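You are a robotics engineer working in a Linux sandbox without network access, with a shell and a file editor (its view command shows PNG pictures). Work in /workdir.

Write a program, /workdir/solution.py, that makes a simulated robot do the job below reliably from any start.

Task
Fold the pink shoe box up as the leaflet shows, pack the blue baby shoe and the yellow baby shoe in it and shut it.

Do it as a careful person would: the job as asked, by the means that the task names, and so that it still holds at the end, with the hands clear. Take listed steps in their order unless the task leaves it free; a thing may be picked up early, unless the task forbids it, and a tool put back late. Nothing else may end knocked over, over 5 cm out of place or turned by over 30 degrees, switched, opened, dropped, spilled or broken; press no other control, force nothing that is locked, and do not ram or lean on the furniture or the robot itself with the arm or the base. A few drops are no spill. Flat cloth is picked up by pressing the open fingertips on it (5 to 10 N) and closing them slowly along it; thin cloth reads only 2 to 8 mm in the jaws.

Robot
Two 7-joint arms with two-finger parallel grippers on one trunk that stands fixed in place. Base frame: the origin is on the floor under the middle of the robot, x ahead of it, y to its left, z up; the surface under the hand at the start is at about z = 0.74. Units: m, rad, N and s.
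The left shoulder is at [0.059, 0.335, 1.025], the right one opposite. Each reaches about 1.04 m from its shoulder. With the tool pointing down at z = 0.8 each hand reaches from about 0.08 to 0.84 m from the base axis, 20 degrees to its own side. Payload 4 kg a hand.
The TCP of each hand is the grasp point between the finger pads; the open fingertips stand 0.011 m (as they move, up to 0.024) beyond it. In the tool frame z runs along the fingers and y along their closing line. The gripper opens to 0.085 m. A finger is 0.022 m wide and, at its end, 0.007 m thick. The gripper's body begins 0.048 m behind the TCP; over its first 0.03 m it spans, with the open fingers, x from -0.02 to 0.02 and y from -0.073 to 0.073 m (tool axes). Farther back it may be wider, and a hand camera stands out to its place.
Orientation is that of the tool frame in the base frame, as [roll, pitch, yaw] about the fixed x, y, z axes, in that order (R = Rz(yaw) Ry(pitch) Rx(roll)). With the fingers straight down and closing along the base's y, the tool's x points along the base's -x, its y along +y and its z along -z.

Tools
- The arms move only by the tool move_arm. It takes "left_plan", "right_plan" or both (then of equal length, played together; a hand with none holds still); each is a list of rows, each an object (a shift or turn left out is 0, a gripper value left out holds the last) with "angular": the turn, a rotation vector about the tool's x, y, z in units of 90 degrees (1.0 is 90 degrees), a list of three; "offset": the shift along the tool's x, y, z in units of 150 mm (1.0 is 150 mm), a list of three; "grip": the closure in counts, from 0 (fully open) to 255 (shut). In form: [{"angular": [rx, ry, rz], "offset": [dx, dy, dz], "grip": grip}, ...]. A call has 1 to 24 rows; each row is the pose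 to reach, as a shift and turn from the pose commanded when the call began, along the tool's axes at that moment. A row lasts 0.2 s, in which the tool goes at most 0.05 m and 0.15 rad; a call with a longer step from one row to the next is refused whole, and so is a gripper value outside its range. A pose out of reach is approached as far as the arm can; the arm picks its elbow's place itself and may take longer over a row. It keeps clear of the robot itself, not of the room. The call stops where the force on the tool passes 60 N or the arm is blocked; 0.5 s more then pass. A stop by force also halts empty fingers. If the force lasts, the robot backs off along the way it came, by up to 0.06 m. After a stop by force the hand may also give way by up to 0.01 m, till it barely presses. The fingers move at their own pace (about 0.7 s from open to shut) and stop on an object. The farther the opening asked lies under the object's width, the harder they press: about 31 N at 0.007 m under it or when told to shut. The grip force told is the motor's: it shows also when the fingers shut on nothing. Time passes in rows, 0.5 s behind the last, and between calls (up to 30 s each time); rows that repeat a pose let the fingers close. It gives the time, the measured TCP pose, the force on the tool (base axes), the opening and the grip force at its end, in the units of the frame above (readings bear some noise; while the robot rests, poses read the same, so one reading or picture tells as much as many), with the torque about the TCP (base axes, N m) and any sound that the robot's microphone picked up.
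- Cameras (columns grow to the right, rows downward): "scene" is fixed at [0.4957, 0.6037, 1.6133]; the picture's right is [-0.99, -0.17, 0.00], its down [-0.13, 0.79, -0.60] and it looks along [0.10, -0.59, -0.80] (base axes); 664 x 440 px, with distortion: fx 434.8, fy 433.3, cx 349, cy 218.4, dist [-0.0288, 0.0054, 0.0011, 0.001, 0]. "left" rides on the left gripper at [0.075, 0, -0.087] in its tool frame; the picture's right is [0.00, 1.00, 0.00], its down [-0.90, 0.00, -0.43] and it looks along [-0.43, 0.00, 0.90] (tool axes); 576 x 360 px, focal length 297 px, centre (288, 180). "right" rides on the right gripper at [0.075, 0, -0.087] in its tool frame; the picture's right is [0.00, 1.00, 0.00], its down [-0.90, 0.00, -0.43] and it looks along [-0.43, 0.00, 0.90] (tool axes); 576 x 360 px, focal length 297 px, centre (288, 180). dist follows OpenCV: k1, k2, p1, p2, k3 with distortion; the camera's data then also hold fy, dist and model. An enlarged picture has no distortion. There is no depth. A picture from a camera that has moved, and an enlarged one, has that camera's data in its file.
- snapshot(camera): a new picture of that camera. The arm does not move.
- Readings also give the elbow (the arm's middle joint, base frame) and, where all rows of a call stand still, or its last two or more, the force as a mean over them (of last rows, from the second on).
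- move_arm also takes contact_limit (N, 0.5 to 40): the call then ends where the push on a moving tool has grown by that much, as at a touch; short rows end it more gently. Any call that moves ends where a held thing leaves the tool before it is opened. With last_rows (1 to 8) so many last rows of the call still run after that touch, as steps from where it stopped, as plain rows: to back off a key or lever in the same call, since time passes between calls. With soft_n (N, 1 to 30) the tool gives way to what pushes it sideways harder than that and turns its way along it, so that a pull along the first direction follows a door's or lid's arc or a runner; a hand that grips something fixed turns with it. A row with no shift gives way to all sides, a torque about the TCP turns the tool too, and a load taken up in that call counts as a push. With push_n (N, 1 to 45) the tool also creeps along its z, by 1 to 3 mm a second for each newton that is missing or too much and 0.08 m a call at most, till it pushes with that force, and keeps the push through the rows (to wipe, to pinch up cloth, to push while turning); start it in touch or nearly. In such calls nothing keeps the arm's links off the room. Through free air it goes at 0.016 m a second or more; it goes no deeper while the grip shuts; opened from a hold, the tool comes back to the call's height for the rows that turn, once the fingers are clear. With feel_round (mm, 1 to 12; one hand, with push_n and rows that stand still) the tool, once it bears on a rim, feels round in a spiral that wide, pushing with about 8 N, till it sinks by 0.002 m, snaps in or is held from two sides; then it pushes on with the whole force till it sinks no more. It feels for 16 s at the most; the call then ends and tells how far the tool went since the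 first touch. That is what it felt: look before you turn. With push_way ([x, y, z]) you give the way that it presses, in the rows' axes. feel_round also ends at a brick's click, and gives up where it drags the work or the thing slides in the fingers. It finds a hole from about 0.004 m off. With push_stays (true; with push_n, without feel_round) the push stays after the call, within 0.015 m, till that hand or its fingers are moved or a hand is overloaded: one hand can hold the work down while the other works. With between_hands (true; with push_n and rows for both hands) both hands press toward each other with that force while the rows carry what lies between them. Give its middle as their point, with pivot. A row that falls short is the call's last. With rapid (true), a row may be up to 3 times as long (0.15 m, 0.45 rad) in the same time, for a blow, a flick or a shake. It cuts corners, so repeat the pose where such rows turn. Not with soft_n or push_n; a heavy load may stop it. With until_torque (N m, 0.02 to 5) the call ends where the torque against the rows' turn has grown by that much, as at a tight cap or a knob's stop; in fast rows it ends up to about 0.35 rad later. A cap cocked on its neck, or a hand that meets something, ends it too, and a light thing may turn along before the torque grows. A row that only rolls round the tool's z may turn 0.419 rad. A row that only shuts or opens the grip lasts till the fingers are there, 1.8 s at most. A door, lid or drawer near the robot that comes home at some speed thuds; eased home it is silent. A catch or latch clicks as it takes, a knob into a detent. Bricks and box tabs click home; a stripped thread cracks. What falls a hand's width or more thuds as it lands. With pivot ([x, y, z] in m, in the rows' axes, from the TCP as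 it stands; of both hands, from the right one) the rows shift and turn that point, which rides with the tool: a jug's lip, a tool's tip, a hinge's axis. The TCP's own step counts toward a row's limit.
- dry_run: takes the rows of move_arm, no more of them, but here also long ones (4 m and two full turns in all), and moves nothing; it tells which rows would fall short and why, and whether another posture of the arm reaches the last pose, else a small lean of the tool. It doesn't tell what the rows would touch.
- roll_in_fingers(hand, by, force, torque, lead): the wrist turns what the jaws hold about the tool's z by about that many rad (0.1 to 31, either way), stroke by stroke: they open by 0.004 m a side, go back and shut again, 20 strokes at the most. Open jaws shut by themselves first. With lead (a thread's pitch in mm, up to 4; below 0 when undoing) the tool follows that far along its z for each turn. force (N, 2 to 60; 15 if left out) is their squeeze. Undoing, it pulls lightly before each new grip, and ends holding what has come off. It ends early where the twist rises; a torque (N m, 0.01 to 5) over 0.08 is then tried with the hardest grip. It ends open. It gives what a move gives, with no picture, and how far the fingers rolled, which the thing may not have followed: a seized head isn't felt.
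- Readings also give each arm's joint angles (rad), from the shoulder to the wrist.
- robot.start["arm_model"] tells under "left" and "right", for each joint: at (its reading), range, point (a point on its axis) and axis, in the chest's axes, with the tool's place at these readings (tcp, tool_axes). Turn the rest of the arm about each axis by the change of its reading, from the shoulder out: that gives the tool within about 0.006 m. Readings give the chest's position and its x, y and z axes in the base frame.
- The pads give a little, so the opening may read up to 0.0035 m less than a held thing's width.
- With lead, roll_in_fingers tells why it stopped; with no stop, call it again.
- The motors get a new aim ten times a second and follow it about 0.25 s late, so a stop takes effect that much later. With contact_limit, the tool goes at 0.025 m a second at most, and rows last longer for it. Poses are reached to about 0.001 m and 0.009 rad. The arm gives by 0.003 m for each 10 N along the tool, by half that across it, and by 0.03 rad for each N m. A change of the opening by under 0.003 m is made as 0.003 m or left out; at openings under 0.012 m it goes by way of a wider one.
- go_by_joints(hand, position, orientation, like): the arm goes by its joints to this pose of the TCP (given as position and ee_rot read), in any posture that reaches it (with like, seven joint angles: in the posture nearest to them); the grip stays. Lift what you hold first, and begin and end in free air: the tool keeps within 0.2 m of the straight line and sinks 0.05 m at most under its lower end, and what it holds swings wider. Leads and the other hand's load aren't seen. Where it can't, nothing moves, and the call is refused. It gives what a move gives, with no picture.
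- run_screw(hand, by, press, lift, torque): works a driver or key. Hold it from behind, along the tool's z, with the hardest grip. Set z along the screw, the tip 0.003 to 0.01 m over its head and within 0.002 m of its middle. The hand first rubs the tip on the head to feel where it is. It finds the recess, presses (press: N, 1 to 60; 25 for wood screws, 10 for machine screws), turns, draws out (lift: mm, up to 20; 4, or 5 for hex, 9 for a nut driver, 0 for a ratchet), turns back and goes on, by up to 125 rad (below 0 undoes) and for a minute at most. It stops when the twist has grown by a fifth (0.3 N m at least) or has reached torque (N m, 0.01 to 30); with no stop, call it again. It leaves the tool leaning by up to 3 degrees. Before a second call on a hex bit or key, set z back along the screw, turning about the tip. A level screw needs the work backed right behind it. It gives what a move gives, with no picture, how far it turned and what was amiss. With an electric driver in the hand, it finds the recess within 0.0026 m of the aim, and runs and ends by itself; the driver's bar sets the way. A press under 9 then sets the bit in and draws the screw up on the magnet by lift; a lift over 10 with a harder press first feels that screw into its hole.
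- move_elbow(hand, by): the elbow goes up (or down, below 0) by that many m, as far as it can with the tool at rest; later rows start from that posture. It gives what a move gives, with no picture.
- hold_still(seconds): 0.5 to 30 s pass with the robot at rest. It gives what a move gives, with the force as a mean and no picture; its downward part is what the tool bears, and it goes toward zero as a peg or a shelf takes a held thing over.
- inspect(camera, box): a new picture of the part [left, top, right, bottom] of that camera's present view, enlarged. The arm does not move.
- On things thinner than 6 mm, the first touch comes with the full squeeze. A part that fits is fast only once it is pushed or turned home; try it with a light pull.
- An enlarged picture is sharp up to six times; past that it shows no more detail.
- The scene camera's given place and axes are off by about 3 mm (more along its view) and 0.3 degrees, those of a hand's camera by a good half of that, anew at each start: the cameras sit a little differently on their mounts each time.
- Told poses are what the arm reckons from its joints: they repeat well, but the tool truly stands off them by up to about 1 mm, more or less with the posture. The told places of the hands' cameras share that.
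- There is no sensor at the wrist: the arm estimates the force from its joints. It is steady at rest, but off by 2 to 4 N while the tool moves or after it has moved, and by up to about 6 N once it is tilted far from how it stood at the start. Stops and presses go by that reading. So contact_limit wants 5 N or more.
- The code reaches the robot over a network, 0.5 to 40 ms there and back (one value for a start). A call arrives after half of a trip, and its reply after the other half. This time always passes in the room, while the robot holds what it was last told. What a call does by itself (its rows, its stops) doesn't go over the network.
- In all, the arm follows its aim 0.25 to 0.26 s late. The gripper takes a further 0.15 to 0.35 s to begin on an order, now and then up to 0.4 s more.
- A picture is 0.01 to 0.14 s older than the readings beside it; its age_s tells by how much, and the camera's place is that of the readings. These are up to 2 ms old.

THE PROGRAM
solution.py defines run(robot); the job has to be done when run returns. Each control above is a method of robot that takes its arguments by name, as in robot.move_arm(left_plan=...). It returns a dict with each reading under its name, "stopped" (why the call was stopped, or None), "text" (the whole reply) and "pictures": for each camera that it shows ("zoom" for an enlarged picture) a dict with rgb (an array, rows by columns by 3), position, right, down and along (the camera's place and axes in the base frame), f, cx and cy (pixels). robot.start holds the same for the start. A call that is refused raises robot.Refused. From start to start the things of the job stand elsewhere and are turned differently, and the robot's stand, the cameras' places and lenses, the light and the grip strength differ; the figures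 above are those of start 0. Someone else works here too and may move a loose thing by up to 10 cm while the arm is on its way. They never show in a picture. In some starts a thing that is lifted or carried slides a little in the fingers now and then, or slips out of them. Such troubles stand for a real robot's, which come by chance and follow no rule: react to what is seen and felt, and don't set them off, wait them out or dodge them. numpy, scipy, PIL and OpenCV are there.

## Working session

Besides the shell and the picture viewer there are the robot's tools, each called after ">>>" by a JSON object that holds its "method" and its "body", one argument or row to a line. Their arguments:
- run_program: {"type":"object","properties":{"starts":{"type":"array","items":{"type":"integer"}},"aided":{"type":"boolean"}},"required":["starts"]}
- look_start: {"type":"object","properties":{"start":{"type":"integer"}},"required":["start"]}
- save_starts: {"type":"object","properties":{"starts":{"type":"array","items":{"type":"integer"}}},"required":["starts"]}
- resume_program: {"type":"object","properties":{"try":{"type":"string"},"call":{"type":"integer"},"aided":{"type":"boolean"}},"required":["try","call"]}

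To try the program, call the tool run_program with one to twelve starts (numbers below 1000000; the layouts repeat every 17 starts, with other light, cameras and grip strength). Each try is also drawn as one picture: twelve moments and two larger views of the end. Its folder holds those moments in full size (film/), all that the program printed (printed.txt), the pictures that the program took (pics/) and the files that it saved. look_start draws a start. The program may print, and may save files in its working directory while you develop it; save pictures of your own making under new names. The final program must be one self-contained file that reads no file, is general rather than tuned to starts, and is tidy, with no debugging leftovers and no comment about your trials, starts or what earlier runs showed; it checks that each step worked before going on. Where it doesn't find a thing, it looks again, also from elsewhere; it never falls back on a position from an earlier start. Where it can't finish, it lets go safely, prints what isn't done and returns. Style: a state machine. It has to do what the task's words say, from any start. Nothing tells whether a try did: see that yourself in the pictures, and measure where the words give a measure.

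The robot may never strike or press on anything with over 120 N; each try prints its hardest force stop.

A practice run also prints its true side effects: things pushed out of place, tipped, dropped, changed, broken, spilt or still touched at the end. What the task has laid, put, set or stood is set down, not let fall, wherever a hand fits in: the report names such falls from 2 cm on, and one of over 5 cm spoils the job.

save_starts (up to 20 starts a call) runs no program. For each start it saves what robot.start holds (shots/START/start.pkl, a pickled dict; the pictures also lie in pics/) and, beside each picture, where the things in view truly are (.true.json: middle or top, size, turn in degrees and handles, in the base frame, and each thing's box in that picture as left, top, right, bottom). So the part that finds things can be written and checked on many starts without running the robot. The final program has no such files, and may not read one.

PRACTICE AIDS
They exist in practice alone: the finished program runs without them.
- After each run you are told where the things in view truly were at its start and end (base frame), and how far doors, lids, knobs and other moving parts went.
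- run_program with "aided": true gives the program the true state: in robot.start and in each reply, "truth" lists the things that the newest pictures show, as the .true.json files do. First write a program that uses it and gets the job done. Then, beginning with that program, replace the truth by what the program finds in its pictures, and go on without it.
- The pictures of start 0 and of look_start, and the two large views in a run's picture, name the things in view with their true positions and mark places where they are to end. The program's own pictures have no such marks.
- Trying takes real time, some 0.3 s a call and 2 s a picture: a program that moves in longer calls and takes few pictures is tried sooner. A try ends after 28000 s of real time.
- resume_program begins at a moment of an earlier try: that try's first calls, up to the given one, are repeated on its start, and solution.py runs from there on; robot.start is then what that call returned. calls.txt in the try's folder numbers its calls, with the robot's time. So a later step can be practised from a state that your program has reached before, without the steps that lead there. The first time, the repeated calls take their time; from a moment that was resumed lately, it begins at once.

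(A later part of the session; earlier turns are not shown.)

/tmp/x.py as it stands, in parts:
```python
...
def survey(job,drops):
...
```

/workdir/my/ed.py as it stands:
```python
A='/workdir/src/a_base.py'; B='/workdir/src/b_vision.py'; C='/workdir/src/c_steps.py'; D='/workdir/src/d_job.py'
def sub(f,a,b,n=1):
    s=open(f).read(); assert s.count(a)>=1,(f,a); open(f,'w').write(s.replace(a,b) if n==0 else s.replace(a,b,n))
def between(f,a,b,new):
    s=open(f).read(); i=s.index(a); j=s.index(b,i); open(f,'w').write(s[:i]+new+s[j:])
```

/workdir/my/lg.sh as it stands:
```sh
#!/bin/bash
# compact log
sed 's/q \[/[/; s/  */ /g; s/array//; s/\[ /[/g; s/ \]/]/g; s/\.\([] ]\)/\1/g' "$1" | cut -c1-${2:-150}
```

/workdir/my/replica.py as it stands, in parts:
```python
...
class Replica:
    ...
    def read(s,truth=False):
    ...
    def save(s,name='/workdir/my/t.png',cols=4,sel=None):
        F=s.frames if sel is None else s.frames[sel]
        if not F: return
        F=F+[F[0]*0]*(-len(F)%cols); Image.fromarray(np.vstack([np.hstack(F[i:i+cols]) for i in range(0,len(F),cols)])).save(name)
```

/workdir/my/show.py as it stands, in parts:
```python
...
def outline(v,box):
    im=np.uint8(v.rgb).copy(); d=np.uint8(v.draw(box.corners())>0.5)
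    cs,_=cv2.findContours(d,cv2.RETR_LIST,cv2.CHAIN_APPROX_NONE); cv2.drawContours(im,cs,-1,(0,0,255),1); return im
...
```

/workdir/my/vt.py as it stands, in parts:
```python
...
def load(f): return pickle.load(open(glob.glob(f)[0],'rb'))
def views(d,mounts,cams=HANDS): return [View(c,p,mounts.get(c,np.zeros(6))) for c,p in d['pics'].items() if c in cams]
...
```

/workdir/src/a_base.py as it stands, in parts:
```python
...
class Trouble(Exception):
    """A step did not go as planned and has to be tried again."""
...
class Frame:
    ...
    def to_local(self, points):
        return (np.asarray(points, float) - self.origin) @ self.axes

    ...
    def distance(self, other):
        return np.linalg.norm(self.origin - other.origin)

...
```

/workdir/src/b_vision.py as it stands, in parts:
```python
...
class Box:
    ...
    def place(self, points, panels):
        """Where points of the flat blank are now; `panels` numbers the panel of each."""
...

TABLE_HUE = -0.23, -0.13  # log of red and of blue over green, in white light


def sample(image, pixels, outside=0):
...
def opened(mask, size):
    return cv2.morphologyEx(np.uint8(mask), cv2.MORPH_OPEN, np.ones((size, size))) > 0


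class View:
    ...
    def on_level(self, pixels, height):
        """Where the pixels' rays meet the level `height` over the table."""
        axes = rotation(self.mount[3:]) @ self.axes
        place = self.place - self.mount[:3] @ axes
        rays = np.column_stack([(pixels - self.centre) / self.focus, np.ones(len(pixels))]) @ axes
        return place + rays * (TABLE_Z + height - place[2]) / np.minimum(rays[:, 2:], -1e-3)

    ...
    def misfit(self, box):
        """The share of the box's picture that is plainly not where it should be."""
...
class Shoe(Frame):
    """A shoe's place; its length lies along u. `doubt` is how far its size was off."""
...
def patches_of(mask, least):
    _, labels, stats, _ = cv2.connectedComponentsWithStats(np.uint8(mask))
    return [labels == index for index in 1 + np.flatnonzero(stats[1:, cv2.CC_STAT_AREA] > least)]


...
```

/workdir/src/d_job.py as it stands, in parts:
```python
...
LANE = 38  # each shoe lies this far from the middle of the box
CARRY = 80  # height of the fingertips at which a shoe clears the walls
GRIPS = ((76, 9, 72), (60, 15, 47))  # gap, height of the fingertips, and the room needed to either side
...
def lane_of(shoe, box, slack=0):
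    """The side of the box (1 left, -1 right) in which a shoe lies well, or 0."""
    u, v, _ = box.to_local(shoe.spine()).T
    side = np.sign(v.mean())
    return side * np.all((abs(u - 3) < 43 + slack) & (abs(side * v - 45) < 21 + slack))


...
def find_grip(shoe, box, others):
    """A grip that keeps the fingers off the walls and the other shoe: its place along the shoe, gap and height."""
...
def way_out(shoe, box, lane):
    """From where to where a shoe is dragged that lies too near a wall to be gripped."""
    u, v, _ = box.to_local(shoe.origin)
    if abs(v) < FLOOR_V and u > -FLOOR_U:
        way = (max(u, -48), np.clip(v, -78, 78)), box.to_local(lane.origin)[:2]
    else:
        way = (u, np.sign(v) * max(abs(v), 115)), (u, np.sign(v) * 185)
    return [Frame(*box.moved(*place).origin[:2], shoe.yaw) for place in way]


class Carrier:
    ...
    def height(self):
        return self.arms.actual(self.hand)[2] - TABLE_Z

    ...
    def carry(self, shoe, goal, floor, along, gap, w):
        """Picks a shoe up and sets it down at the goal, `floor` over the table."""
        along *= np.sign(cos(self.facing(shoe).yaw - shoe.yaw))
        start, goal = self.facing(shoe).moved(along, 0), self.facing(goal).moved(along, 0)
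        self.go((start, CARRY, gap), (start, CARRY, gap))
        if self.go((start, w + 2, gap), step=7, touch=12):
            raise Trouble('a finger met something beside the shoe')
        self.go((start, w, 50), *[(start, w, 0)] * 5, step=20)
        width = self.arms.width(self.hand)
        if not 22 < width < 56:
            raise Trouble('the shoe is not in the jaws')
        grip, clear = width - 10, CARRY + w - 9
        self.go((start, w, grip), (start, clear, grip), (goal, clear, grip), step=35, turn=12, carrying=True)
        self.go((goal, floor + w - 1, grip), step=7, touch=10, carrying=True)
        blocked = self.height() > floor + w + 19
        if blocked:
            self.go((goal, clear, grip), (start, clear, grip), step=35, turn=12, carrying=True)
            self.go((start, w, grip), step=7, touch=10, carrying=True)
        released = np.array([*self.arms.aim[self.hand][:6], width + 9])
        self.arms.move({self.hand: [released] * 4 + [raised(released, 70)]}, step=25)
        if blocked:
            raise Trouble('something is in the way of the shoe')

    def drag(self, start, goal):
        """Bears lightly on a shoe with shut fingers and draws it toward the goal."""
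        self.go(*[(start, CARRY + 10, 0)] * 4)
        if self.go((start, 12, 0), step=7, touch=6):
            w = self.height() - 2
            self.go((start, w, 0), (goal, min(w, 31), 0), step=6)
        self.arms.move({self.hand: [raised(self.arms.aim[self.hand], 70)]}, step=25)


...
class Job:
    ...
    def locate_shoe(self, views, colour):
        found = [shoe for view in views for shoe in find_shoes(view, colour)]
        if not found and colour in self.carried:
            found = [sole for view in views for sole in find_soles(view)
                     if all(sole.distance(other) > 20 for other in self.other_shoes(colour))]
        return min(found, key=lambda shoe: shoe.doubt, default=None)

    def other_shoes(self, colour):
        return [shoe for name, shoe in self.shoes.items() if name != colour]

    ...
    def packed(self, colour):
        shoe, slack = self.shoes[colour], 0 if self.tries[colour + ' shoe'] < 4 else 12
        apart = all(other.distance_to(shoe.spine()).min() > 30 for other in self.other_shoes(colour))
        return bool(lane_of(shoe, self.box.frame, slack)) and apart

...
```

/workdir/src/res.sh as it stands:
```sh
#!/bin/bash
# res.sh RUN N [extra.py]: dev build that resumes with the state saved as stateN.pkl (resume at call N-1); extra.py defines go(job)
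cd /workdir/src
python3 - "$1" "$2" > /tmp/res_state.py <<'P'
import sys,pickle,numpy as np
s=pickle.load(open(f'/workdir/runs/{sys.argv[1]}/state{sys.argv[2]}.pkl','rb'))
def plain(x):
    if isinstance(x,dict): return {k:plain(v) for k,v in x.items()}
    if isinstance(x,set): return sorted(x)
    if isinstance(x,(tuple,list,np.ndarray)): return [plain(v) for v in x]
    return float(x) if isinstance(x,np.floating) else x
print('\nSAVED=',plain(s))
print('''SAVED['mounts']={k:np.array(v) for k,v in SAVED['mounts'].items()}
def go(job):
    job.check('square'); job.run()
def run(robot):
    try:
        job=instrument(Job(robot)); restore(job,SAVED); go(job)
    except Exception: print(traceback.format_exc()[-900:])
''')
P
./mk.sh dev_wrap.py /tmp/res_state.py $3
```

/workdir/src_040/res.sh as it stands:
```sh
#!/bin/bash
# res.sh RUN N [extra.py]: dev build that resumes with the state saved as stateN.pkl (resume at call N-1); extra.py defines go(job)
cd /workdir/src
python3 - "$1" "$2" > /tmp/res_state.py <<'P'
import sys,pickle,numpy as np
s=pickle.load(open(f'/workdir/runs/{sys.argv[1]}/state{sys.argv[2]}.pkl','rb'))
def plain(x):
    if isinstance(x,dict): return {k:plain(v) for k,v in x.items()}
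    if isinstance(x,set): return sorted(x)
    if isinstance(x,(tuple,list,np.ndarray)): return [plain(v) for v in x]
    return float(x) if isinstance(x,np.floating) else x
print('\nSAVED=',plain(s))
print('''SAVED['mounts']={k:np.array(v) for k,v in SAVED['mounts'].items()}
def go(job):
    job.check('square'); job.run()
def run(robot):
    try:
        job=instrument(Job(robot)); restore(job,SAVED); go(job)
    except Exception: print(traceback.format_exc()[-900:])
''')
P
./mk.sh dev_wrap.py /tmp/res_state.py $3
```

View /tmp/v.png

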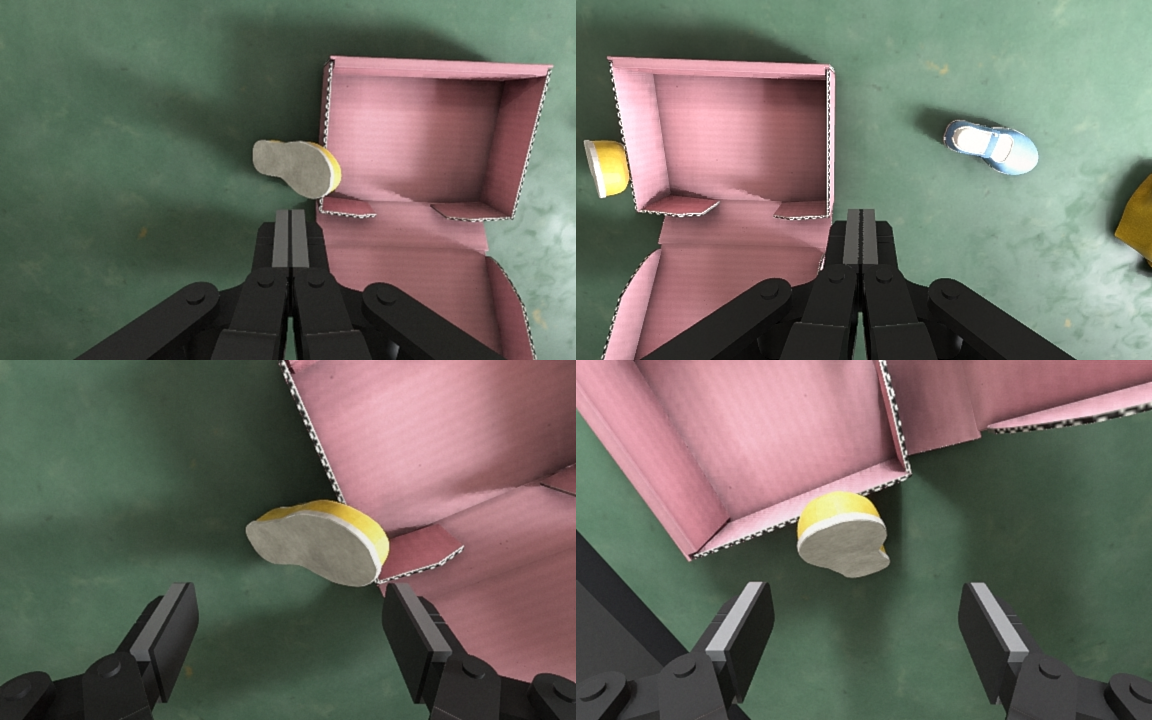

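```bash
cd /workdir; python3 - <<'E'
import sys; sys.path.insert(0,'/workdir/my')
from ed import *
between(D,'''        seen = self.locate_shoe(views, colour)
        if seen is None''','''    def let_go''','''        if views[0].misfit(self.box) > 0.15:
            raise Trouble('the box has been moved')
        seen, grip = self.locate_shoe(views, colour), None
        if seen and seen.distance(shoe) < 30:
            shoe, grip = seen, find_grip(seen, frame, self.other_shoes(colour))
        if grip:
            self.carried.add(colour)
            carrier.carry(shoe, goal, floor, *grip)
        elif abs(frame.to_local(shoe.origin)[1]) < 160:
            carrier.drag(*way_out(shoe, frame, goal))
        else:
            raise Trouble('the shoe has been moved')

''')
E
cat > /tmp/g.py <<'E'
def go(job): survey(job,[('yellow',20,-120,85),('blue',0,80,70),('blue',0,92,0),('blue',30,112,-30),('blue',10,100,90),('yellow',0,-75,50)])
E
cd src; cat x4.py /tmp/g.py > /tmp/x.py; ./res.sh 056_start59 70 /tmp/x.py
```

```text
(no output)
```

>>> {"method": "resume_program", "body": {
  "try": "056_start59",
  "call": 214,
  "aided": true
}}

```text
start 59: the program ran to its end; ended at 423 s after 71 calls; force stops 0; side effects: none; picture: runs/060_start59/film.png
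truly, at the start (base frame, m): pink shoe box middle [0.397, -0.03, 0.741], turned -109.0 degrees; blue baby shoe middle [0.396, 0.256, 0.755], turned 73.0 degrees; pink shoe box inside top [0.399, -0.031, 0.743], turned -109.0 degrees; yellow baby shoe middle [0.401, -0.305, 0.755], turned 74.0 degrees; pink shoe box right lid wing middle [0.548, -0.203, 0.741], turned to 0.0 degrees (shut 90.0, open 0.0); pink shoe box right back ear middle [0.45, -0.18, 0.741], turned to 0.0 degrees (shut 90.0, open 0.0); pink shoe box left side middle [0.438, 0.086, 0.741], turned to 0.0 degrees (shut 90.0, open 0.0); pink shoe box right side middle [0.356, -0.147, 0.741], turned to 0.0 degrees (shut 90.0, open 0.0); pink shoe box lid middle [0.582, -0.096, 0.741], turned to 0.0 degrees (shut 90.0, open 0.0); pink shoe box back wall middle [0.492, -0.064, 0.741], turned to -0.0 degrees (shut 90.0, open 0.0); pink shoe box left back ear middle [0.532, 0.052, 0.741], turned to 0.0 degrees (shut 90.0, open 0.0); pink shoe box left front ear middle [0.344, 0.119, 0.741], turned to -0.0 degrees (shut 90.0, open 0.0); pink shoe box lid flap middle [0.668, -0.126, 0.741], turned to 0.0 degrees (shut 90.0, open 0.0); pink shoe box left lid wing middle [0.623, 0.009, 0.741], turned to 0.0 degrees (shut 90.0, open 0.0); pink shoe box right front ear middle [0.262, -0.113, 0.741], turned to -0.0 degrees (shut 90.0, open 0.0); duster middle [0.514, 0.505, 0.759], its own corners [[0.583, 0.55, 0.741], [0.562, 0.476, 0.758], [0.424, 0.454, 0.741], [0.427, 0.537, 0.751]], 24% lying open
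truly, at the end (base frame, m): pink shoe box middle [0.39, -0.015, 0.741], turned -91.0 degrees; blue baby shoe middle [0.399, 0.059, 0.792], turned 64.0 degrees; pink shoe box inside top [0.392, -0.015, 0.743], turned -91.0 degrees; yellow baby shoe middle [0.401, -0.056, 0.758], turned 175.0 degrees; pink shoe box right lid wing middle [0.553, -0.109, 0.831], turned to 93.6 degrees (shut 90.0, open 0.0); pink shoe box right side middle [0.388, -0.111, 0.768], turned to 89.3 degrees (shut 90.0, open 0.0); pink shoe box left lid wing middle [0.556, 0.073, 0.831], turned to 94.2 degrees (shut 90.0, open 0.0); duster middle [0.514, 0.505, 0.759], its own corners [[0.583, 0.55, 0.741], [0.562, 0.476, 0.758], [0.424, 0.454, 0.741], [0.427, 0.537, 0.751]], 24% lying open; pink shoe box left side middle [0.392, 0.082, 0.768], turned to 89.2 degrees (shut 90.0, open 0.0); pink shoe box right back ear middle [0.462, -0.084, 0.768], turned to 84.9 degrees (shut 90.0, open 0.0); pink shoe box left back ear middle [0.465, 0.052, 0.768], turned to 84.8 degrees (shut 90.0, open 0.0); pink shoe box lid flap middle [0.621, -0.019, 0.874], turned to 50.2 degrees (shut 90.0, open 0.0); pink shoe box wall top middle [0.319, -0.013, 0.795], turned to 89.9 degrees (shut 90.0, open 0.0); pink shoe box lid middle [0.563, -0.018, 0.812], turned to -0.0 degrees (shut 90.0, open 0.0); pink shoe box inner wall middle [0.323, -0.013, 0.768], turned to 89.3 degrees (shut 90.0, open 0.0); pink shoe box back wall middle [0.486, -0.016, 0.757], turned to 35.5 degrees (shut 90.0, open 0.0)
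truly, parts that move: pink shoe box right lid wing turns from 90 (shut) to 0 (open) degrees: 0 at the start, 0 to 93.6 on the way, 93.6 at the end; pink shoe box right back ear turns from 90 (shut) to 0 (open) degrees: 0 at the start, 0 to 84.9 on the way, 84.9 at the end; pink shoe box left side turns from 90 (shut) to 0 (open) degrees: 0 at the start, 0 to 89.2 on the way, 89.2 at the end; pink shoe box right side turns from 90 (shut) to 0 (open) degrees: 0 at the start, 0 to 89.3 on the way, 89.3 at the end; pink shoe box lid turns from 90 (shut) to 0 (open) degrees: 0 at the start, 0 to 0.2 on the way, -0 at the end; pink shoe box back wall turns from 90 (shut) to 0 (open) degrees: -0 at the start, -0 to 36.3 on the way, 35.5 at the end; pink shoe box left back ear turns from 90 (shut) to 0 (open) degrees: 0 at the start, 0 to 84.9 on the way, 84.8 at the end; pink shoe box left front ear turns from 90 (shut) to 0 (open) degrees: -0 at the start, -0 to -0 on the way, -0 at the end
```

```bash
cd /workdir; my/lg.sh runs/060_start59/fine.txt 200; grep STATE runs/060_start59/log.txt | my/lg.sh /dev/stdin 200 | sed 's/ t .*\] [-0-9.]* / /; s/mis.*//; s/STATE//' | cut -c1-70
```

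```text
14 dropped yellow (([17.8, -124.8, 49]), 79, 'tilt', 47)
29 ok yellow (([18 , -148.7, 15]), 86, 'tilt', 0)
45 ok yellow (([10.7, -40.5, 18]), -4, 'tilt', 0)
60 dropped blue (([6.7, 74.3, 52]), 65, 'tilt', 50)
72 LOST blue (([6.7, 74 , 52]), 65, 'tilt', 50)
 square v 1 n 4 LS=90 LFE=90 LBE=86 RS=89 RFE=90 RBE=84 front=91 ridge
 yellow shoe v 3 n 19 b[-2 272 71] y[28 -116 74] 
 yellow shoe v 5 n 33 b[-2 267 70] y[21 -153 88] 
 yellow shoe v 7 n 50 b[-2 268 71] y[15 -39 1] 
 blue shoe v 9 n 65 y[14 -39 1] 
```

```bash
cd /workdir; python3 - <<'E'
import pickle,sys
from PIL import Image
import numpy as np
L=lambda k:pickle.load(open(f'/workdir/runs/060_start59/v{k:02d}.pkl','rb'))['pics']
Image.fromarray(np.vstack([np.hstack([L(9)['right']['rgb'],L(9)['left']['rgb']]),np.hstack([L(10)['right']['rgb'],L(10)['left']['rgb']])]).astype(np.uint8)).save('/tmp/v.png')
E
```

```text
(no output)
```

View /tmp/v.png

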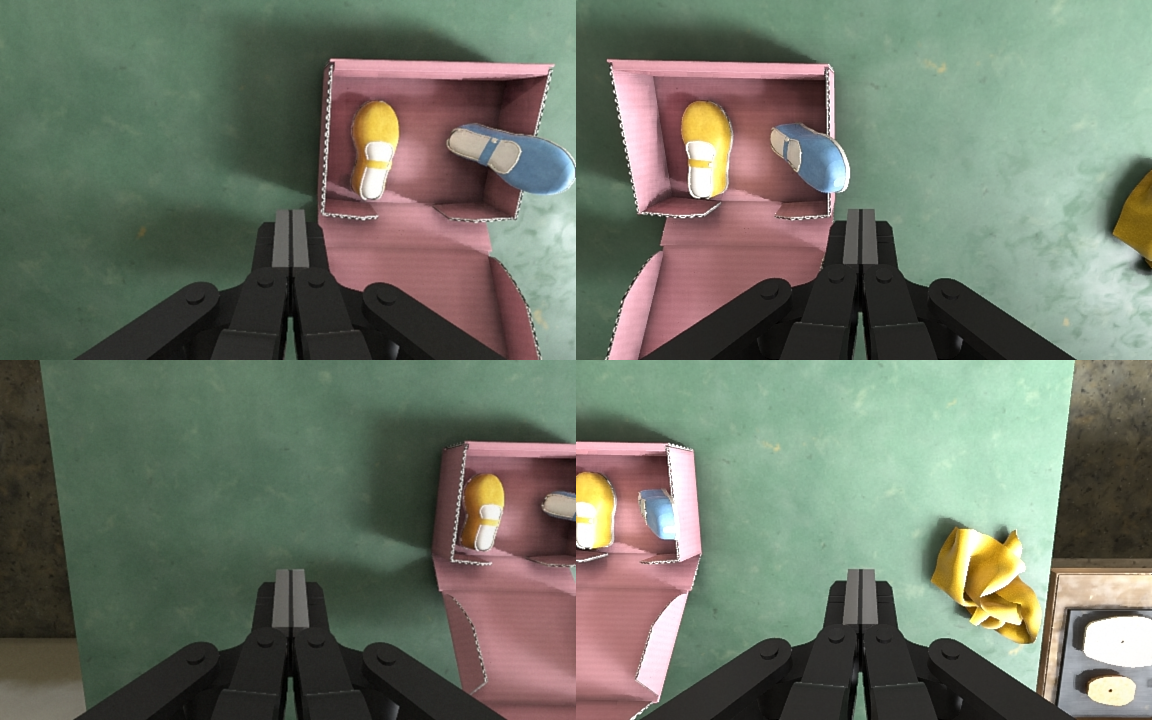

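```bash
cd /workdir; python3 - <<'E'
import sys; sys.path.insert(0,'/workdir/my')
from ed import *
s=open(B).read()
s+='''

def find_glimpses(view, colour):
    """Rough places of patches in this colour: a shoe that leans on a wall shows no true outline."""
    places = [view.on_level(np.argwhere(patch)[:, ::-1], 45).mean(0)[:2]
              for patch in patches_of(opened(view.dyed[colour], 3), 300)]
    return [Shoe(*place, 0, ROUGH + np.linalg.norm(place - view.place[:2])) for place in places]
'''
open(B,'w').write(s)
sub(B,'''TABLE_HUE = -0.23, -0.13  # log of red and of blue over green, in white light
''','''TABLE_HUE = -0.23, -0.13  # log of red and of blue over green, in white light
ROUGH = 100  # from this doubt on, a shoe's place is only roughly known
''')
sub(D,'''                     if all(sole.distance(other) > 20 for other in self.other_shoes(colour))]
''','''                     if all(sole.distance(other) > 20 for other in self.other_shoes(colour))]
            found += [shoe for view in views for shoe in find_glimpses(view, colour)
                      if shoe.distance(self.box.frame) < 160]
''')
sub(D,"if seen and seen.distance(shoe) < 30:","if seen and seen.doubt < ROUGH and seen.distance(shoe) < 30:")
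sub(D,"return bool(lane_of(shoe, self.box.frame, slack)) and apart","return bool(lane_of(shoe, self.box.frame, slack)) and apart and shoe.doubt < ROUGH")
sub(D,"self.go(*[(start, CARRY + 10, 0)] * 4)","self.go(*[(start, 105, 0)] * 4)")
E
cat > /tmp/g.py <<'E'
def go(job): survey(job,[('yellow',0,-38,0),('blue',0,80,70),('blue',0,92,0),('blue',30,112,-30),('blue',10,100,90),('yellow',0,-75,50),('blue',-10,60,-60)])
E
cd src; cat x4.py /tmp/g.py > /tmp/x.py; ./res.sh 056_start59 70 /tmp/x.py
```

```text
(no output)
```

>>> {"method": "resume_program", "body": {
  "try": "056_start59",
  "call": 214,
  "aided": true
}}

```text
start 59: the program ran to its end; ended at 562 s after 194 calls; force stops 0; side effects: baby shoe l was dropped, not set down; baby shoe r was dropped, not set down; blue baby shoe was let fall 6 cm into its place; yellow baby shoe was let fall 5 cm into its place; picture: runs/061_start59/film.png
truly, at the start (base frame, m): pink shoe box middle [0.397, -0.03, 0.741], turned -109.0 degrees; blue baby shoe middle [0.396, 0.256, 0.755], turned 73.0 degrees; pink shoe box inside top [0.399, -0.031, 0.743], turned -109.0 degrees; yellow baby shoe middle [0.401, -0.305, 0.755], turned 74.0 degrees; pink shoe box right lid wing middle [0.548, -0.203, 0.741], turned to 0.0 degrees (shut 90.0, open 0.0); pink shoe box right back ear middle [0.45, -0.18, 0.741], turned to 0.0 degrees (shut 90.0, open 0.0); pink shoe box left side middle [0.438, 0.086, 0.741], turned to 0.0 degrees (shut 90.0, open 0.0); pink shoe box right side middle [0.356, -0.147, 0.741], turned to 0.0 degrees (shut 90.0, open 0.0); pink shoe box lid middle [0.582, -0.096, 0.741], turned to 0.0 degrees (shut 90.0, open 0.0); pink shoe box back wall middle [0.492, -0.064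, 0.741], turned to -0.0 degrees (shut 90.0, open 0.0); pink shoe box left back ear middle [0.532, 0.052, 0.741], turned to 0.0 degrees (shut 90.0, open 0.0); pink shoe box left front ear middle [0.344, 0.119, 0.741], turned to -0.0 degrees (shut 90.0, open 0.0); pink shoe box lid flap middle [0.668, -0.126, 0.741], turned to 0.0 degrees (shut 90.0, open 0.0); pink shoe box left lid wing middle [0.623, 0.009, 0.741], turned to 0.0 degrees (shut 90.0, open 0.0); pink shoe box right front ear middle [0.262, -0.113, 0.741], turned to -0.0 degrees (shut 90.0, open 0.0); duster middle [0.514, 0.505, 0.759], its own corners [[0.583, 0.55, 0.741], [0.562, 0.476, 0.758], [0.424, 0.454, 0.741], [0.427, 0.537, 0.751]], 24% lying open
truly, at the end (base frame, m): pink shoe box middle [0.39, -0.007, 0.741], turned -90.0 degrees; blue baby shoe middle [0.433, 0.114, 0.754], turned 169.0 degrees; pink shoe box inside top [0.392, -0.007, 0.743], turned -90.0 degrees; yellow baby shoe middle [0.381, -0.048, 0.758], turned 177.0 degrees; pink shoe box left side middle [0.391, 0.09, 0.768], turned to 89.2 degrees (shut 90.0, open 0.0); pink shoe box right side middle [0.39, -0.104, 0.768], turned to 89.2 degrees (shut 90.0, open 0.0); pink shoe box left lid wing middle [0.555, 0.083, 0.83], turned to 94.2 degrees (shut 90.0, open 0.0); pink shoe box right lid wing middle [0.555, -0.098, 0.83], turned to 93.6 degrees (shut 90.0, open 0.0); pink shoe box left back ear middle [0.464, 0.061, 0.768], turned to 84.7 degrees (shut 90.0, open 0.0); pink shoe box right back ear middle [0.463, -0.075, 0.768], turned to 84.8 degrees (shut 90.0, open 0.0); pink shoe box wall top middle [0.319, -0.006, 0.795], turned to 89.9 degrees (shut 90.0, open 0.0); pink shoe box inner wall middle [0.323,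 -0.006, 0.768], turned to 89.3 degrees (shut 90.0, open 0.0); pink shoe box front wall middle [0.316, -0.006, 0.768], turned to 89.5 degrees (shut 90.0, open 0.0); pink shoe box lid middle [0.564, -0.007, 0.812], turned to -0.0 degrees (shut 90.0, open 0.0); pink shoe box back wall middle [0.486, -0.007, 0.757], turned to 35.3 degrees (shut 90.0, open 0.0); pink shoe box lid flap middle [0.622, -0.008, 0.874], turned to 50.2 degrees (shut 90.0, open 0.0)
truly, parts that move: pink shoe box right lid wing turns from 90 (shut) to 0 (open) degrees: 0 at the start, 0 to 93.6 on the way, 93.6 at the end; pink shoe box right back ear turns from 90 (shut) to 0 (open) degrees: 0 at the start, 0 to 84.9 on the way, 84.8 at the end; pink shoe box left side turns from 90 (shut) to 0 (open) degrees: 0 at the start, 0 to 89.2 on the way, 89.2 at the end; pink shoe box right side turns from 90 (shut) to 0 (open) degrees: 0 at the start, 0 to 89.2 on the way, 89.2 at the end; pink shoe box lid turns from 90 (shut) to 0 (open) degrees: 0 at the start, 0 to 0.2 on the way, -0 at the end; pink shoe box back wall turns from 90 (shut) to 0 (open) degrees: -0 at the start, -0 to 36.3 on the way, 35.3 at the end; pink shoe box left back ear turns from 90 (shut) to 0 (open) degrees: 0 at the start, 0 to 84.9 on the way, 84.7 at the end; pink shoe box left front ear turns from 90 (shut) to 0 (open) degrees: -0 at the start, -0 to 89.6 on the way, 89.6 at the end
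```

```bash
cd /workdir; my/lg.sh runs/061_start59/fine.txt 200; grep STATE runs/061_start59/log.txt | my/lg.sh /dev/stdin 200 | sed 's/ t .*\] [-0-9.]* / /; s/mis.*//; s/STATE//' | cut -c1-70
```

```text
14 dropped yellow (([-9.8, -40.3, 18]), -3, 'tilt', 0)
28 dropped blue (([5 , 74.2, 52]), 65, 'tilt', 49)
43 ok blue (([7.6, 53.3, 18]), 75, 'tilt', 0)
59 ok blue (([6 , 37.4, 18]), 1, 'tilt', 0)
75 ok blue (([18.1, 230 , 15]), 3, 'tilt', 0)
89 dropped blue (([9.5, 47.3, 17]), 7, 'tilt', 170)
105 ok blue (([18.6, 231.4, 14]), 0, 'tilt', 170)
120 dropped blue (([45.2, 121.3, 14]), -8, 'tilt', 170)
135 ok blue (([44.8, 121.9, 14]), -9, 'tilt', 170)
149 ok blue (([43.3, 122.2, 14]), -9, 'tilt', 170)
163 ok blue (([43.2, 122.9, 14]), -10, 'tilt', 170)
177 ok blue (([43.1, 122.5, 14]), -10, 'tilt', 170)
191 ok blue (([42.9, 122.6, 14]), -11, 'tilt', 170)
 square v 1 n 4 LS=90 LFE=90 LBE=86 RS=89 RFE=90 RBE=84 front=91 ridge
 yellow shoe v 3 n 18 b[-2 272 71] y[-6 -39 2] 
 blue shoe v 5 n 33 y[-6 -39 2] b[10 82 1] 
 blue shoe v 7 n 47 LS=87 RS=82 y[-5 -37 2] b[9 39 75] 
 blue shoe v 9 n 63 y[-5 -38 2] b[7 37 2] 
 square v 11 n 79 ridge=89 y[-5 -37 2] b[17 228 -3] 
 blue shoe v 13 n 93 y[-5 -37 2] b[11 43 9] 
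 square v 15 n 110 y[-5 -36 1] b[20 231 -3] 
 blue shoe v 17 n 125 y[-5 -36 2] b[40 120 -9] 
 blue shoe v 19 n 139 y[-5 -36 2] b[40 122 -11] 
 blue shoe v 21 n 153 y[-5 -37 2] b[39 122 -10] 
 blue shoe v 23 n 167 y[-5 -37 2] b[39 121 -11] 
 blue shoe v 25 n 181 y[-5 -37 2] b[46 133 -4] 
 blue shoe v 27 n 195 y[-5 -37 2] b[40 122 -11] 
```

```bash
cd /workdir; awk '/STATE blue shoe v 17/{f=1} /STATE blue shoe v 21/{f=0} f' runs/061_start59/log.txt | my/lg.sh /dev/stdin 135 | sed 's/ j \[.*//' | grep -v "^[0-9]* [0-9.]* r " | head -14;  awk '/STATE yellow shoe v 3/{f=1} /STATE yellow shoe v 5/{f=0} f' runs/058_start59/log.txt | my/lg.sh /dev/stdin 135 | sed 's/ j \[.*//' | grep -v "^[0-9]* [0-9.]* l " | sed -n 5,9p
```

```text
STATE blue shoe v 17 n 125 t 488.8 seen True ok False [389.9 -9.1] 0.3 y[-5 -36 2] b[40 120 -9] mis [0.0, 0.0] agr 80051
126 490.4 l [429.3 111.2 935 171.4 0 0 76] give [0.1 0.1 0.3] w 74.8 F [-1.3 -1.2 0.4]
127 491.5 l [429.3 111.2 860 171.4 0 0 76] give [0.4 0.1 -0.4] w 76.4 F [-0.5 -1.5 0.4]
LOOK 18 n 128 misfit before [0.001]
129 492.9 l [435.3 112.5 845 173.8 0 0 0] give [0 -0.5 -0.2] w 0.0 F [-0.7 -1.9 -0.5]
 TEXT 130 ['stopped in row 13 (left hand): the force on the tool changed by as much as was asked; the ']
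130 496.7 l [435.5 112.3 771.5 173.8 -0 -0.1 0] give [0 0 0] w 0.0 F [-0.8 -0.9 1.3]
131 499.6 l [434.9 176.1 769.5 173.8 0 0 0] give [-0.2 -0.1 0.2] w 0.0 F [0 -0.1 0]
132 500.6 l [434.9 176.1 810 173.8 0 0 0] give [0.5 0.3 0.3] w 0.0 F [0.1 -0.9 0]
136 501.9 l [434.9 176.1 935 173.8 0 0 0] give [-0.4 0.8 -0.2] w 0.0 F [-0.7 0.3 0.7]
137 503.1 l [399.9 120.9 955 180 10 0 0] give [-0.6 0.5 -0.1] w 0.0 F [-1.6 -0.5 0.2]
LOOK 19 n 139 misfit before [0.0, 0.0]
STATE blue shoe v 19 n 139 t 503.1 seen True ok False [390.1 -9.4] 0.2 y[-5 -36 2] b[40 122 -11] mis [0.0, 0.0] agr 79642
140 504.8 l [429.3 112.6 935 169.7 0 0 76] give [-0.1 0.2 0.5] w 76.0 F [-1.5 0.5 0.7]
22 366.7 r [390.3 -146 830 176.9 0 0 0] give [-0.8 -0.2 -0.8] w 0.0 F [-0.2 0.4 0.9]
 TEXT 23 ['stopped in row 11 (right hand): the force on the tool changed by as much as was asked; the']
23 369.9 r [389.6 -146.4 770.1 176.8 0.2 0.4 0] give [0 0 0] w 0.0 F [-1.5 0.7 1.6]
24 372.7 r [389.3 -204.1 767 176.9 0 0 0] give [1.1 2.2 3.1] w 0.0 F [-0.1 4.9 8.5]
25 373.6 r [389.3 -204.1 810 176.9 0 0 0] give [0.1 -0.3 0.2] w 0.0 F [0.8 0.4 0.7]
```

```bash
cd /workdir; python3 - <<'E'
import sys; sys.path.insert(0,'/workdir/my')
from ed import *
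sub(D,'''            w = self.height() - 2
            self.go((start, w, 0), (goal, min(w, 31), 0), step=6)''','''            w = self.height() - 6
            self.go((start, w, 0), (goal, min(w, 26), 0), step=6)''')
sub(D,"max(abs(v), 115))","max(abs(v) - 8, 113))")
sub(D,'''        self.go((start, w, grip), (start, clear, grip), (goal, clear, grip), step=35, turn=12, carrying=True)
''','''        self.go((start, w, grip), (start, clear, grip), (goal, clear, grip), (goal, clear - 16, grip),
                step=35, turn=12, carrying=True)
''')
sub(D,"grip, clear = width - 10, CARRY + w - 9","grip, clear = width - 10, CARRY + w")
sub(D,"CARRY = 80  # height of the fingertips at which a shoe clears the walls","CARRY = 66  # lifted by this much, a shoe clears the walls")
sub(D,"self.go((start, CARRY, gap), (start, CARRY, gap))","self.go((start, CARRY, gap), (start, CARRY, gap))")
E
cat > /tmp/g.py <<'E'
def go(job): survey(job,[('blue',0,92,0),('blue',30,112,-30),('blue',10,100,90),('yellow',0,-75,50),('blue',-10,60,-60),('yellow',40,-100,-20)])
E
cd src; cat x4.py /tmp/g.py > /tmp/x.py; ./res.sh 056_start59 70 /tmp/x.py
```

```text
(no output)
```

>>> {"method": "resume_program", "body": {
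  "try": "056_start59",
  "call": 214,
  "aided": true
}}

```text
start 59: the program ran to its end; ended at 541 s after 179 calls; force stops 0; side effects: none; picture: runs/062_start59/film.png
truly, at the start (base frame, m): pink shoe box middle [0.397, -0.03, 0.741], turned -109.0 degrees; blue baby shoe middle [0.396, 0.256, 0.755], turned 73.0 degrees; pink shoe box inside top [0.399, -0.031, 0.743], turned -109.0 degrees; yellow baby shoe middle [0.401, -0.305, 0.755], turned 74.0 degrees; pink shoe box right lid wing middle [0.548, -0.203, 0.741], turned to 0.0 degrees (shut 90.0, open 0.0); pink shoe box right back ear middle [0.45, -0.18, 0.741], turned to 0.0 degrees (shut 90.0, open 0.0); pink shoe box left side middle [0.438, 0.086, 0.741], turned to 0.0 degrees (shut 90.0, open 0.0); pink shoe box right side middle [0.356, -0.147, 0.741], turned to 0.0 degrees (shut 90.0, open 0.0); pink shoe box lid middle [0.582, -0.096, 0.741], turned to 0.0 degrees (shut 90.0, open 0.0); pink shoe box back wall middle [0.492, -0.064, 0.741], turned to -0.0 degrees (shut 90.0, open 0.0); pink shoe box left back ear middle [0.532, 0.052, 0.741], turned to 0.0 degrees (shut 90.0, open 0.0); pink shoe box left front ear middle [0.344, 0.119, 0.741], turned to -0.0 degrees (shut 90.0, open 0.0); pink shoe box lid flap middle [0.668, -0.126, 0.741], turned to 0.0 degrees (shut 90.0, open 0.0); pink shoe box left lid wing middle [0.623, 0.009, 0.741], turned to 0.0 degrees (shut 90.0, open 0.0); pink shoe box right front ear middle [0.262, -0.113, 0.741], turned to -0.0 degrees (shut 90.0, open 0.0); duster middle [0.514, 0.505, 0.759], its own corners [[0.583, 0.55, 0.741], [0.562, 0.476, 0.758], [0.424, 0.454, 0.741], [0.427, 0.537, 0.751]], 24% lying open
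truly, at the end (base frame, m): pink shoe box middle [0.392, -0.017, 0.741], turned -92.0 degrees; blue baby shoe middle [0.396, 0.058, 0.757], turned -10.0 degrees; pink shoe box inside top [0.393, -0.017, 0.743], turned -92.0 degrees; yellow baby shoe middle [0.401, -0.305, 0.755], turned 74.0 degrees; pink shoe box left side middle [0.395, 0.08, 0.768], turned to 89.2 degrees (shut 90.0, open 0.0); pink shoe box right side middle [0.389, -0.114, 0.768], turned to 89.2 degrees (shut 90.0, open 0.0); pink shoe box right lid wing middle [0.556, -0.113, 0.829], turned to 93.6 degrees (shut 90.0, open 0.0); pink shoe box left lid wing middle [0.561, 0.069, 0.829], turned to 94.2 degrees (shut 90.0, open 0.0); pink shoe box right back ear middle [0.463, -0.087, 0.768], turned to 84.6 degrees (shut 90.0, open 0.0); pink shoe box left back ear middle [0.467, 0.049, 0.768], turned to 84.6 degrees (shut 90.0, open 0.0); pink shoe box wall top middle [0.321, -0.015, 0.795], turned to 89.9 degrees (shut 90.0, open 0.0); pink shoe box inner wall middle [0.325, -0.015, 0.768], turned to 89.3 degrees (shut 90.0, open 0.0); pink shoe box front wall middle [0.317, -0.015, 0.768], turned to 89.5 degrees (shut 90.0, open 0.0); pink shoe box lid middle [0.567, -0.022, 0.81], turned to -0.2 degrees (shut 90.0, open 0.0); pink shoe box back wall middle [0.488, -0.02, 0.757], turned to 34.3 degrees (shut 90.0, open 0.0); pink shoe box lid flap middle [0.626, -0.024, 0.871], turned to 50.2 degrees (shut 90.0, open 0.0)
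truly, parts that move: pink shoe box right lid wing turns from 90 (shut) to 0 (open) degrees: 0 at the start, 0 to 93.6 on the way, 93.6 at the end; pink shoe box right back ear turns from 90 (shut) to 0 (open) degrees: 0 at the start, 0 to 84.9 on the way, 84.6 at the end; pink shoe box left side turns from 90 (shut) to 0 (open) degrees: 0 at the start, 0 to 89.2 on the way, 89.2 at the end; pink shoe box right side turns from 90 (shut) to 0 (open) degrees: 0 at the start, 0 to 89.2 on the way, 89.2 at the end; pink shoe box lid turns from 90 (shut) to 0 (open) degrees: 0 at the start, -0.2 to 0.2 on the way, -0.2 at the end; pink shoe box back wall turns from 90 (shut) to 0 (open) degrees: -0 at the start, -0 to 36.3 on the way, 34.3 at the end; pink shoe box left back ear turns from 90 (shut) to 0 (open) degrees: 0 at the start, 0 to 84.9 on the way, 84.6 at the end; pink shoe box left front ear turns from 90 (shut) to 0 (open) degrees: -0 at the start, -0 to 89.6 on the way, 89.6 at the end
```

```bash
cd /workdir; my/lg.sh runs/062_start59/fine.txt 200; grep STATE runs/062_start59/log.txt | my/lg.sh /dev/stdin 200 | sed 's/ t .*\] [-0-9.]* / /; s/mis.*//; s/STATE//' | cut -c1-70 | tail -5
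```

```text
14 dropped blue (([-2.4, 42.9, 17]), 0, 'tilt', 170)
30 ok blue (([19.6, 231.3, 14]), -2, 'tilt', 170)
44 dropped blue (([57.1, 119 , 14]), -11, 'tilt', 170)
59 ok blue (([53.7, 195.1, 14]), -9, 'tilt', 170)
75 ok blue (([2.3, 37.2, 17]), -2, 'tilt', 170)
91 ok blue (([13.1, 230.4, 14]), -5, 'tilt', 170)
105 dropped blue (([-4.4, 70.4, 54]), -32, 'tilt', 94)
120 ok blue (([-13.7, 74.9, 17]), -7, 'tilt', 169)
134 ok blue (([-8.8, 76 , 17]), -8, 'tilt', 170)
148 ok blue (([-4.8, 75.5, 17]), -8, 'tilt', 170)
162 ok blue (([-0.2, 77.1, 17]), -8, 'tilt', 170)
176 ok blue (([1.2, 75.8, 17]), -8, 'tilt', 170)
 blue shoe v 17 n 124 y[21 -284 80] b[-10 76 -15] 
 blue shoe v 19 n 138 y[21 -286 81] b[-7 77 -15] 
 blue shoe v 21 n 152 y[20 -285 81] b[-3 77 -15] 
 blue shoe v 23 n 166 y[21 -287 81] b[0 77 -16] 
 blue shoe v 25 n 180 y[21 -286 81] b[3 77 -17] 
```

```bash
cd /workdir; awk '/STATE blue shoe v 17/{f=1} /STATE blue shoe v 21/{f=0} f' runs/062_start59/log.txt | my/lg.sh /dev/stdin 135 | sed 's/ j \[.*//' | grep -v "^[0-9]* [0-9.]* r " | sed -n '1p;5,9p'; python3 - <<'E'
import pickle,sys
from PIL import Image
import numpy as np
L=lambda k:pickle.load(open(f'/workdir/runs/062_start59/v{k:02d}.pkl','rb'))['pics']
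Image.fromarray(np.hstack([L(18)['left']['rgb'][:,100:476],L(19)['left']['rgb'][:,:376]]).astype(np.uint8)).save('/tmp/v.png')
E
```

```text
STATE blue shoe v 17 n 124 t 483.1 seen True ok False [389.4 -20.2] -1.0 y[21 -284 80] b[-10 76 -15] mis [0.0, 0.0] agr 82595
128 487.8 l [379.6 49.7 845 172.6 0 0 0] give [-0.3 -0.6 -0.3] w 0.0 F [0.4 -0.7 1.4]
 TEXT 129 ['stopped in row 12 (left hand): the force on the tool changed by as much as was asked; the ']
129 491.6 l [379 48.6 773.9 172.4 -0 -0.1 0] give [0 0 0] w 0.0 F [0 -0.4 1.6]
130 493.7 l [393.1 17.8 766 172.6 0 0 0] give [0.9 1.2 -0.6] w 0.0 F [-1 0.5 1.6]
131 494.6 l [393.1 17.8 810 172.6 0 0 0] give [0.4 1.2 0.3] w 0.0 F [0.2 0.1 1.6]
```

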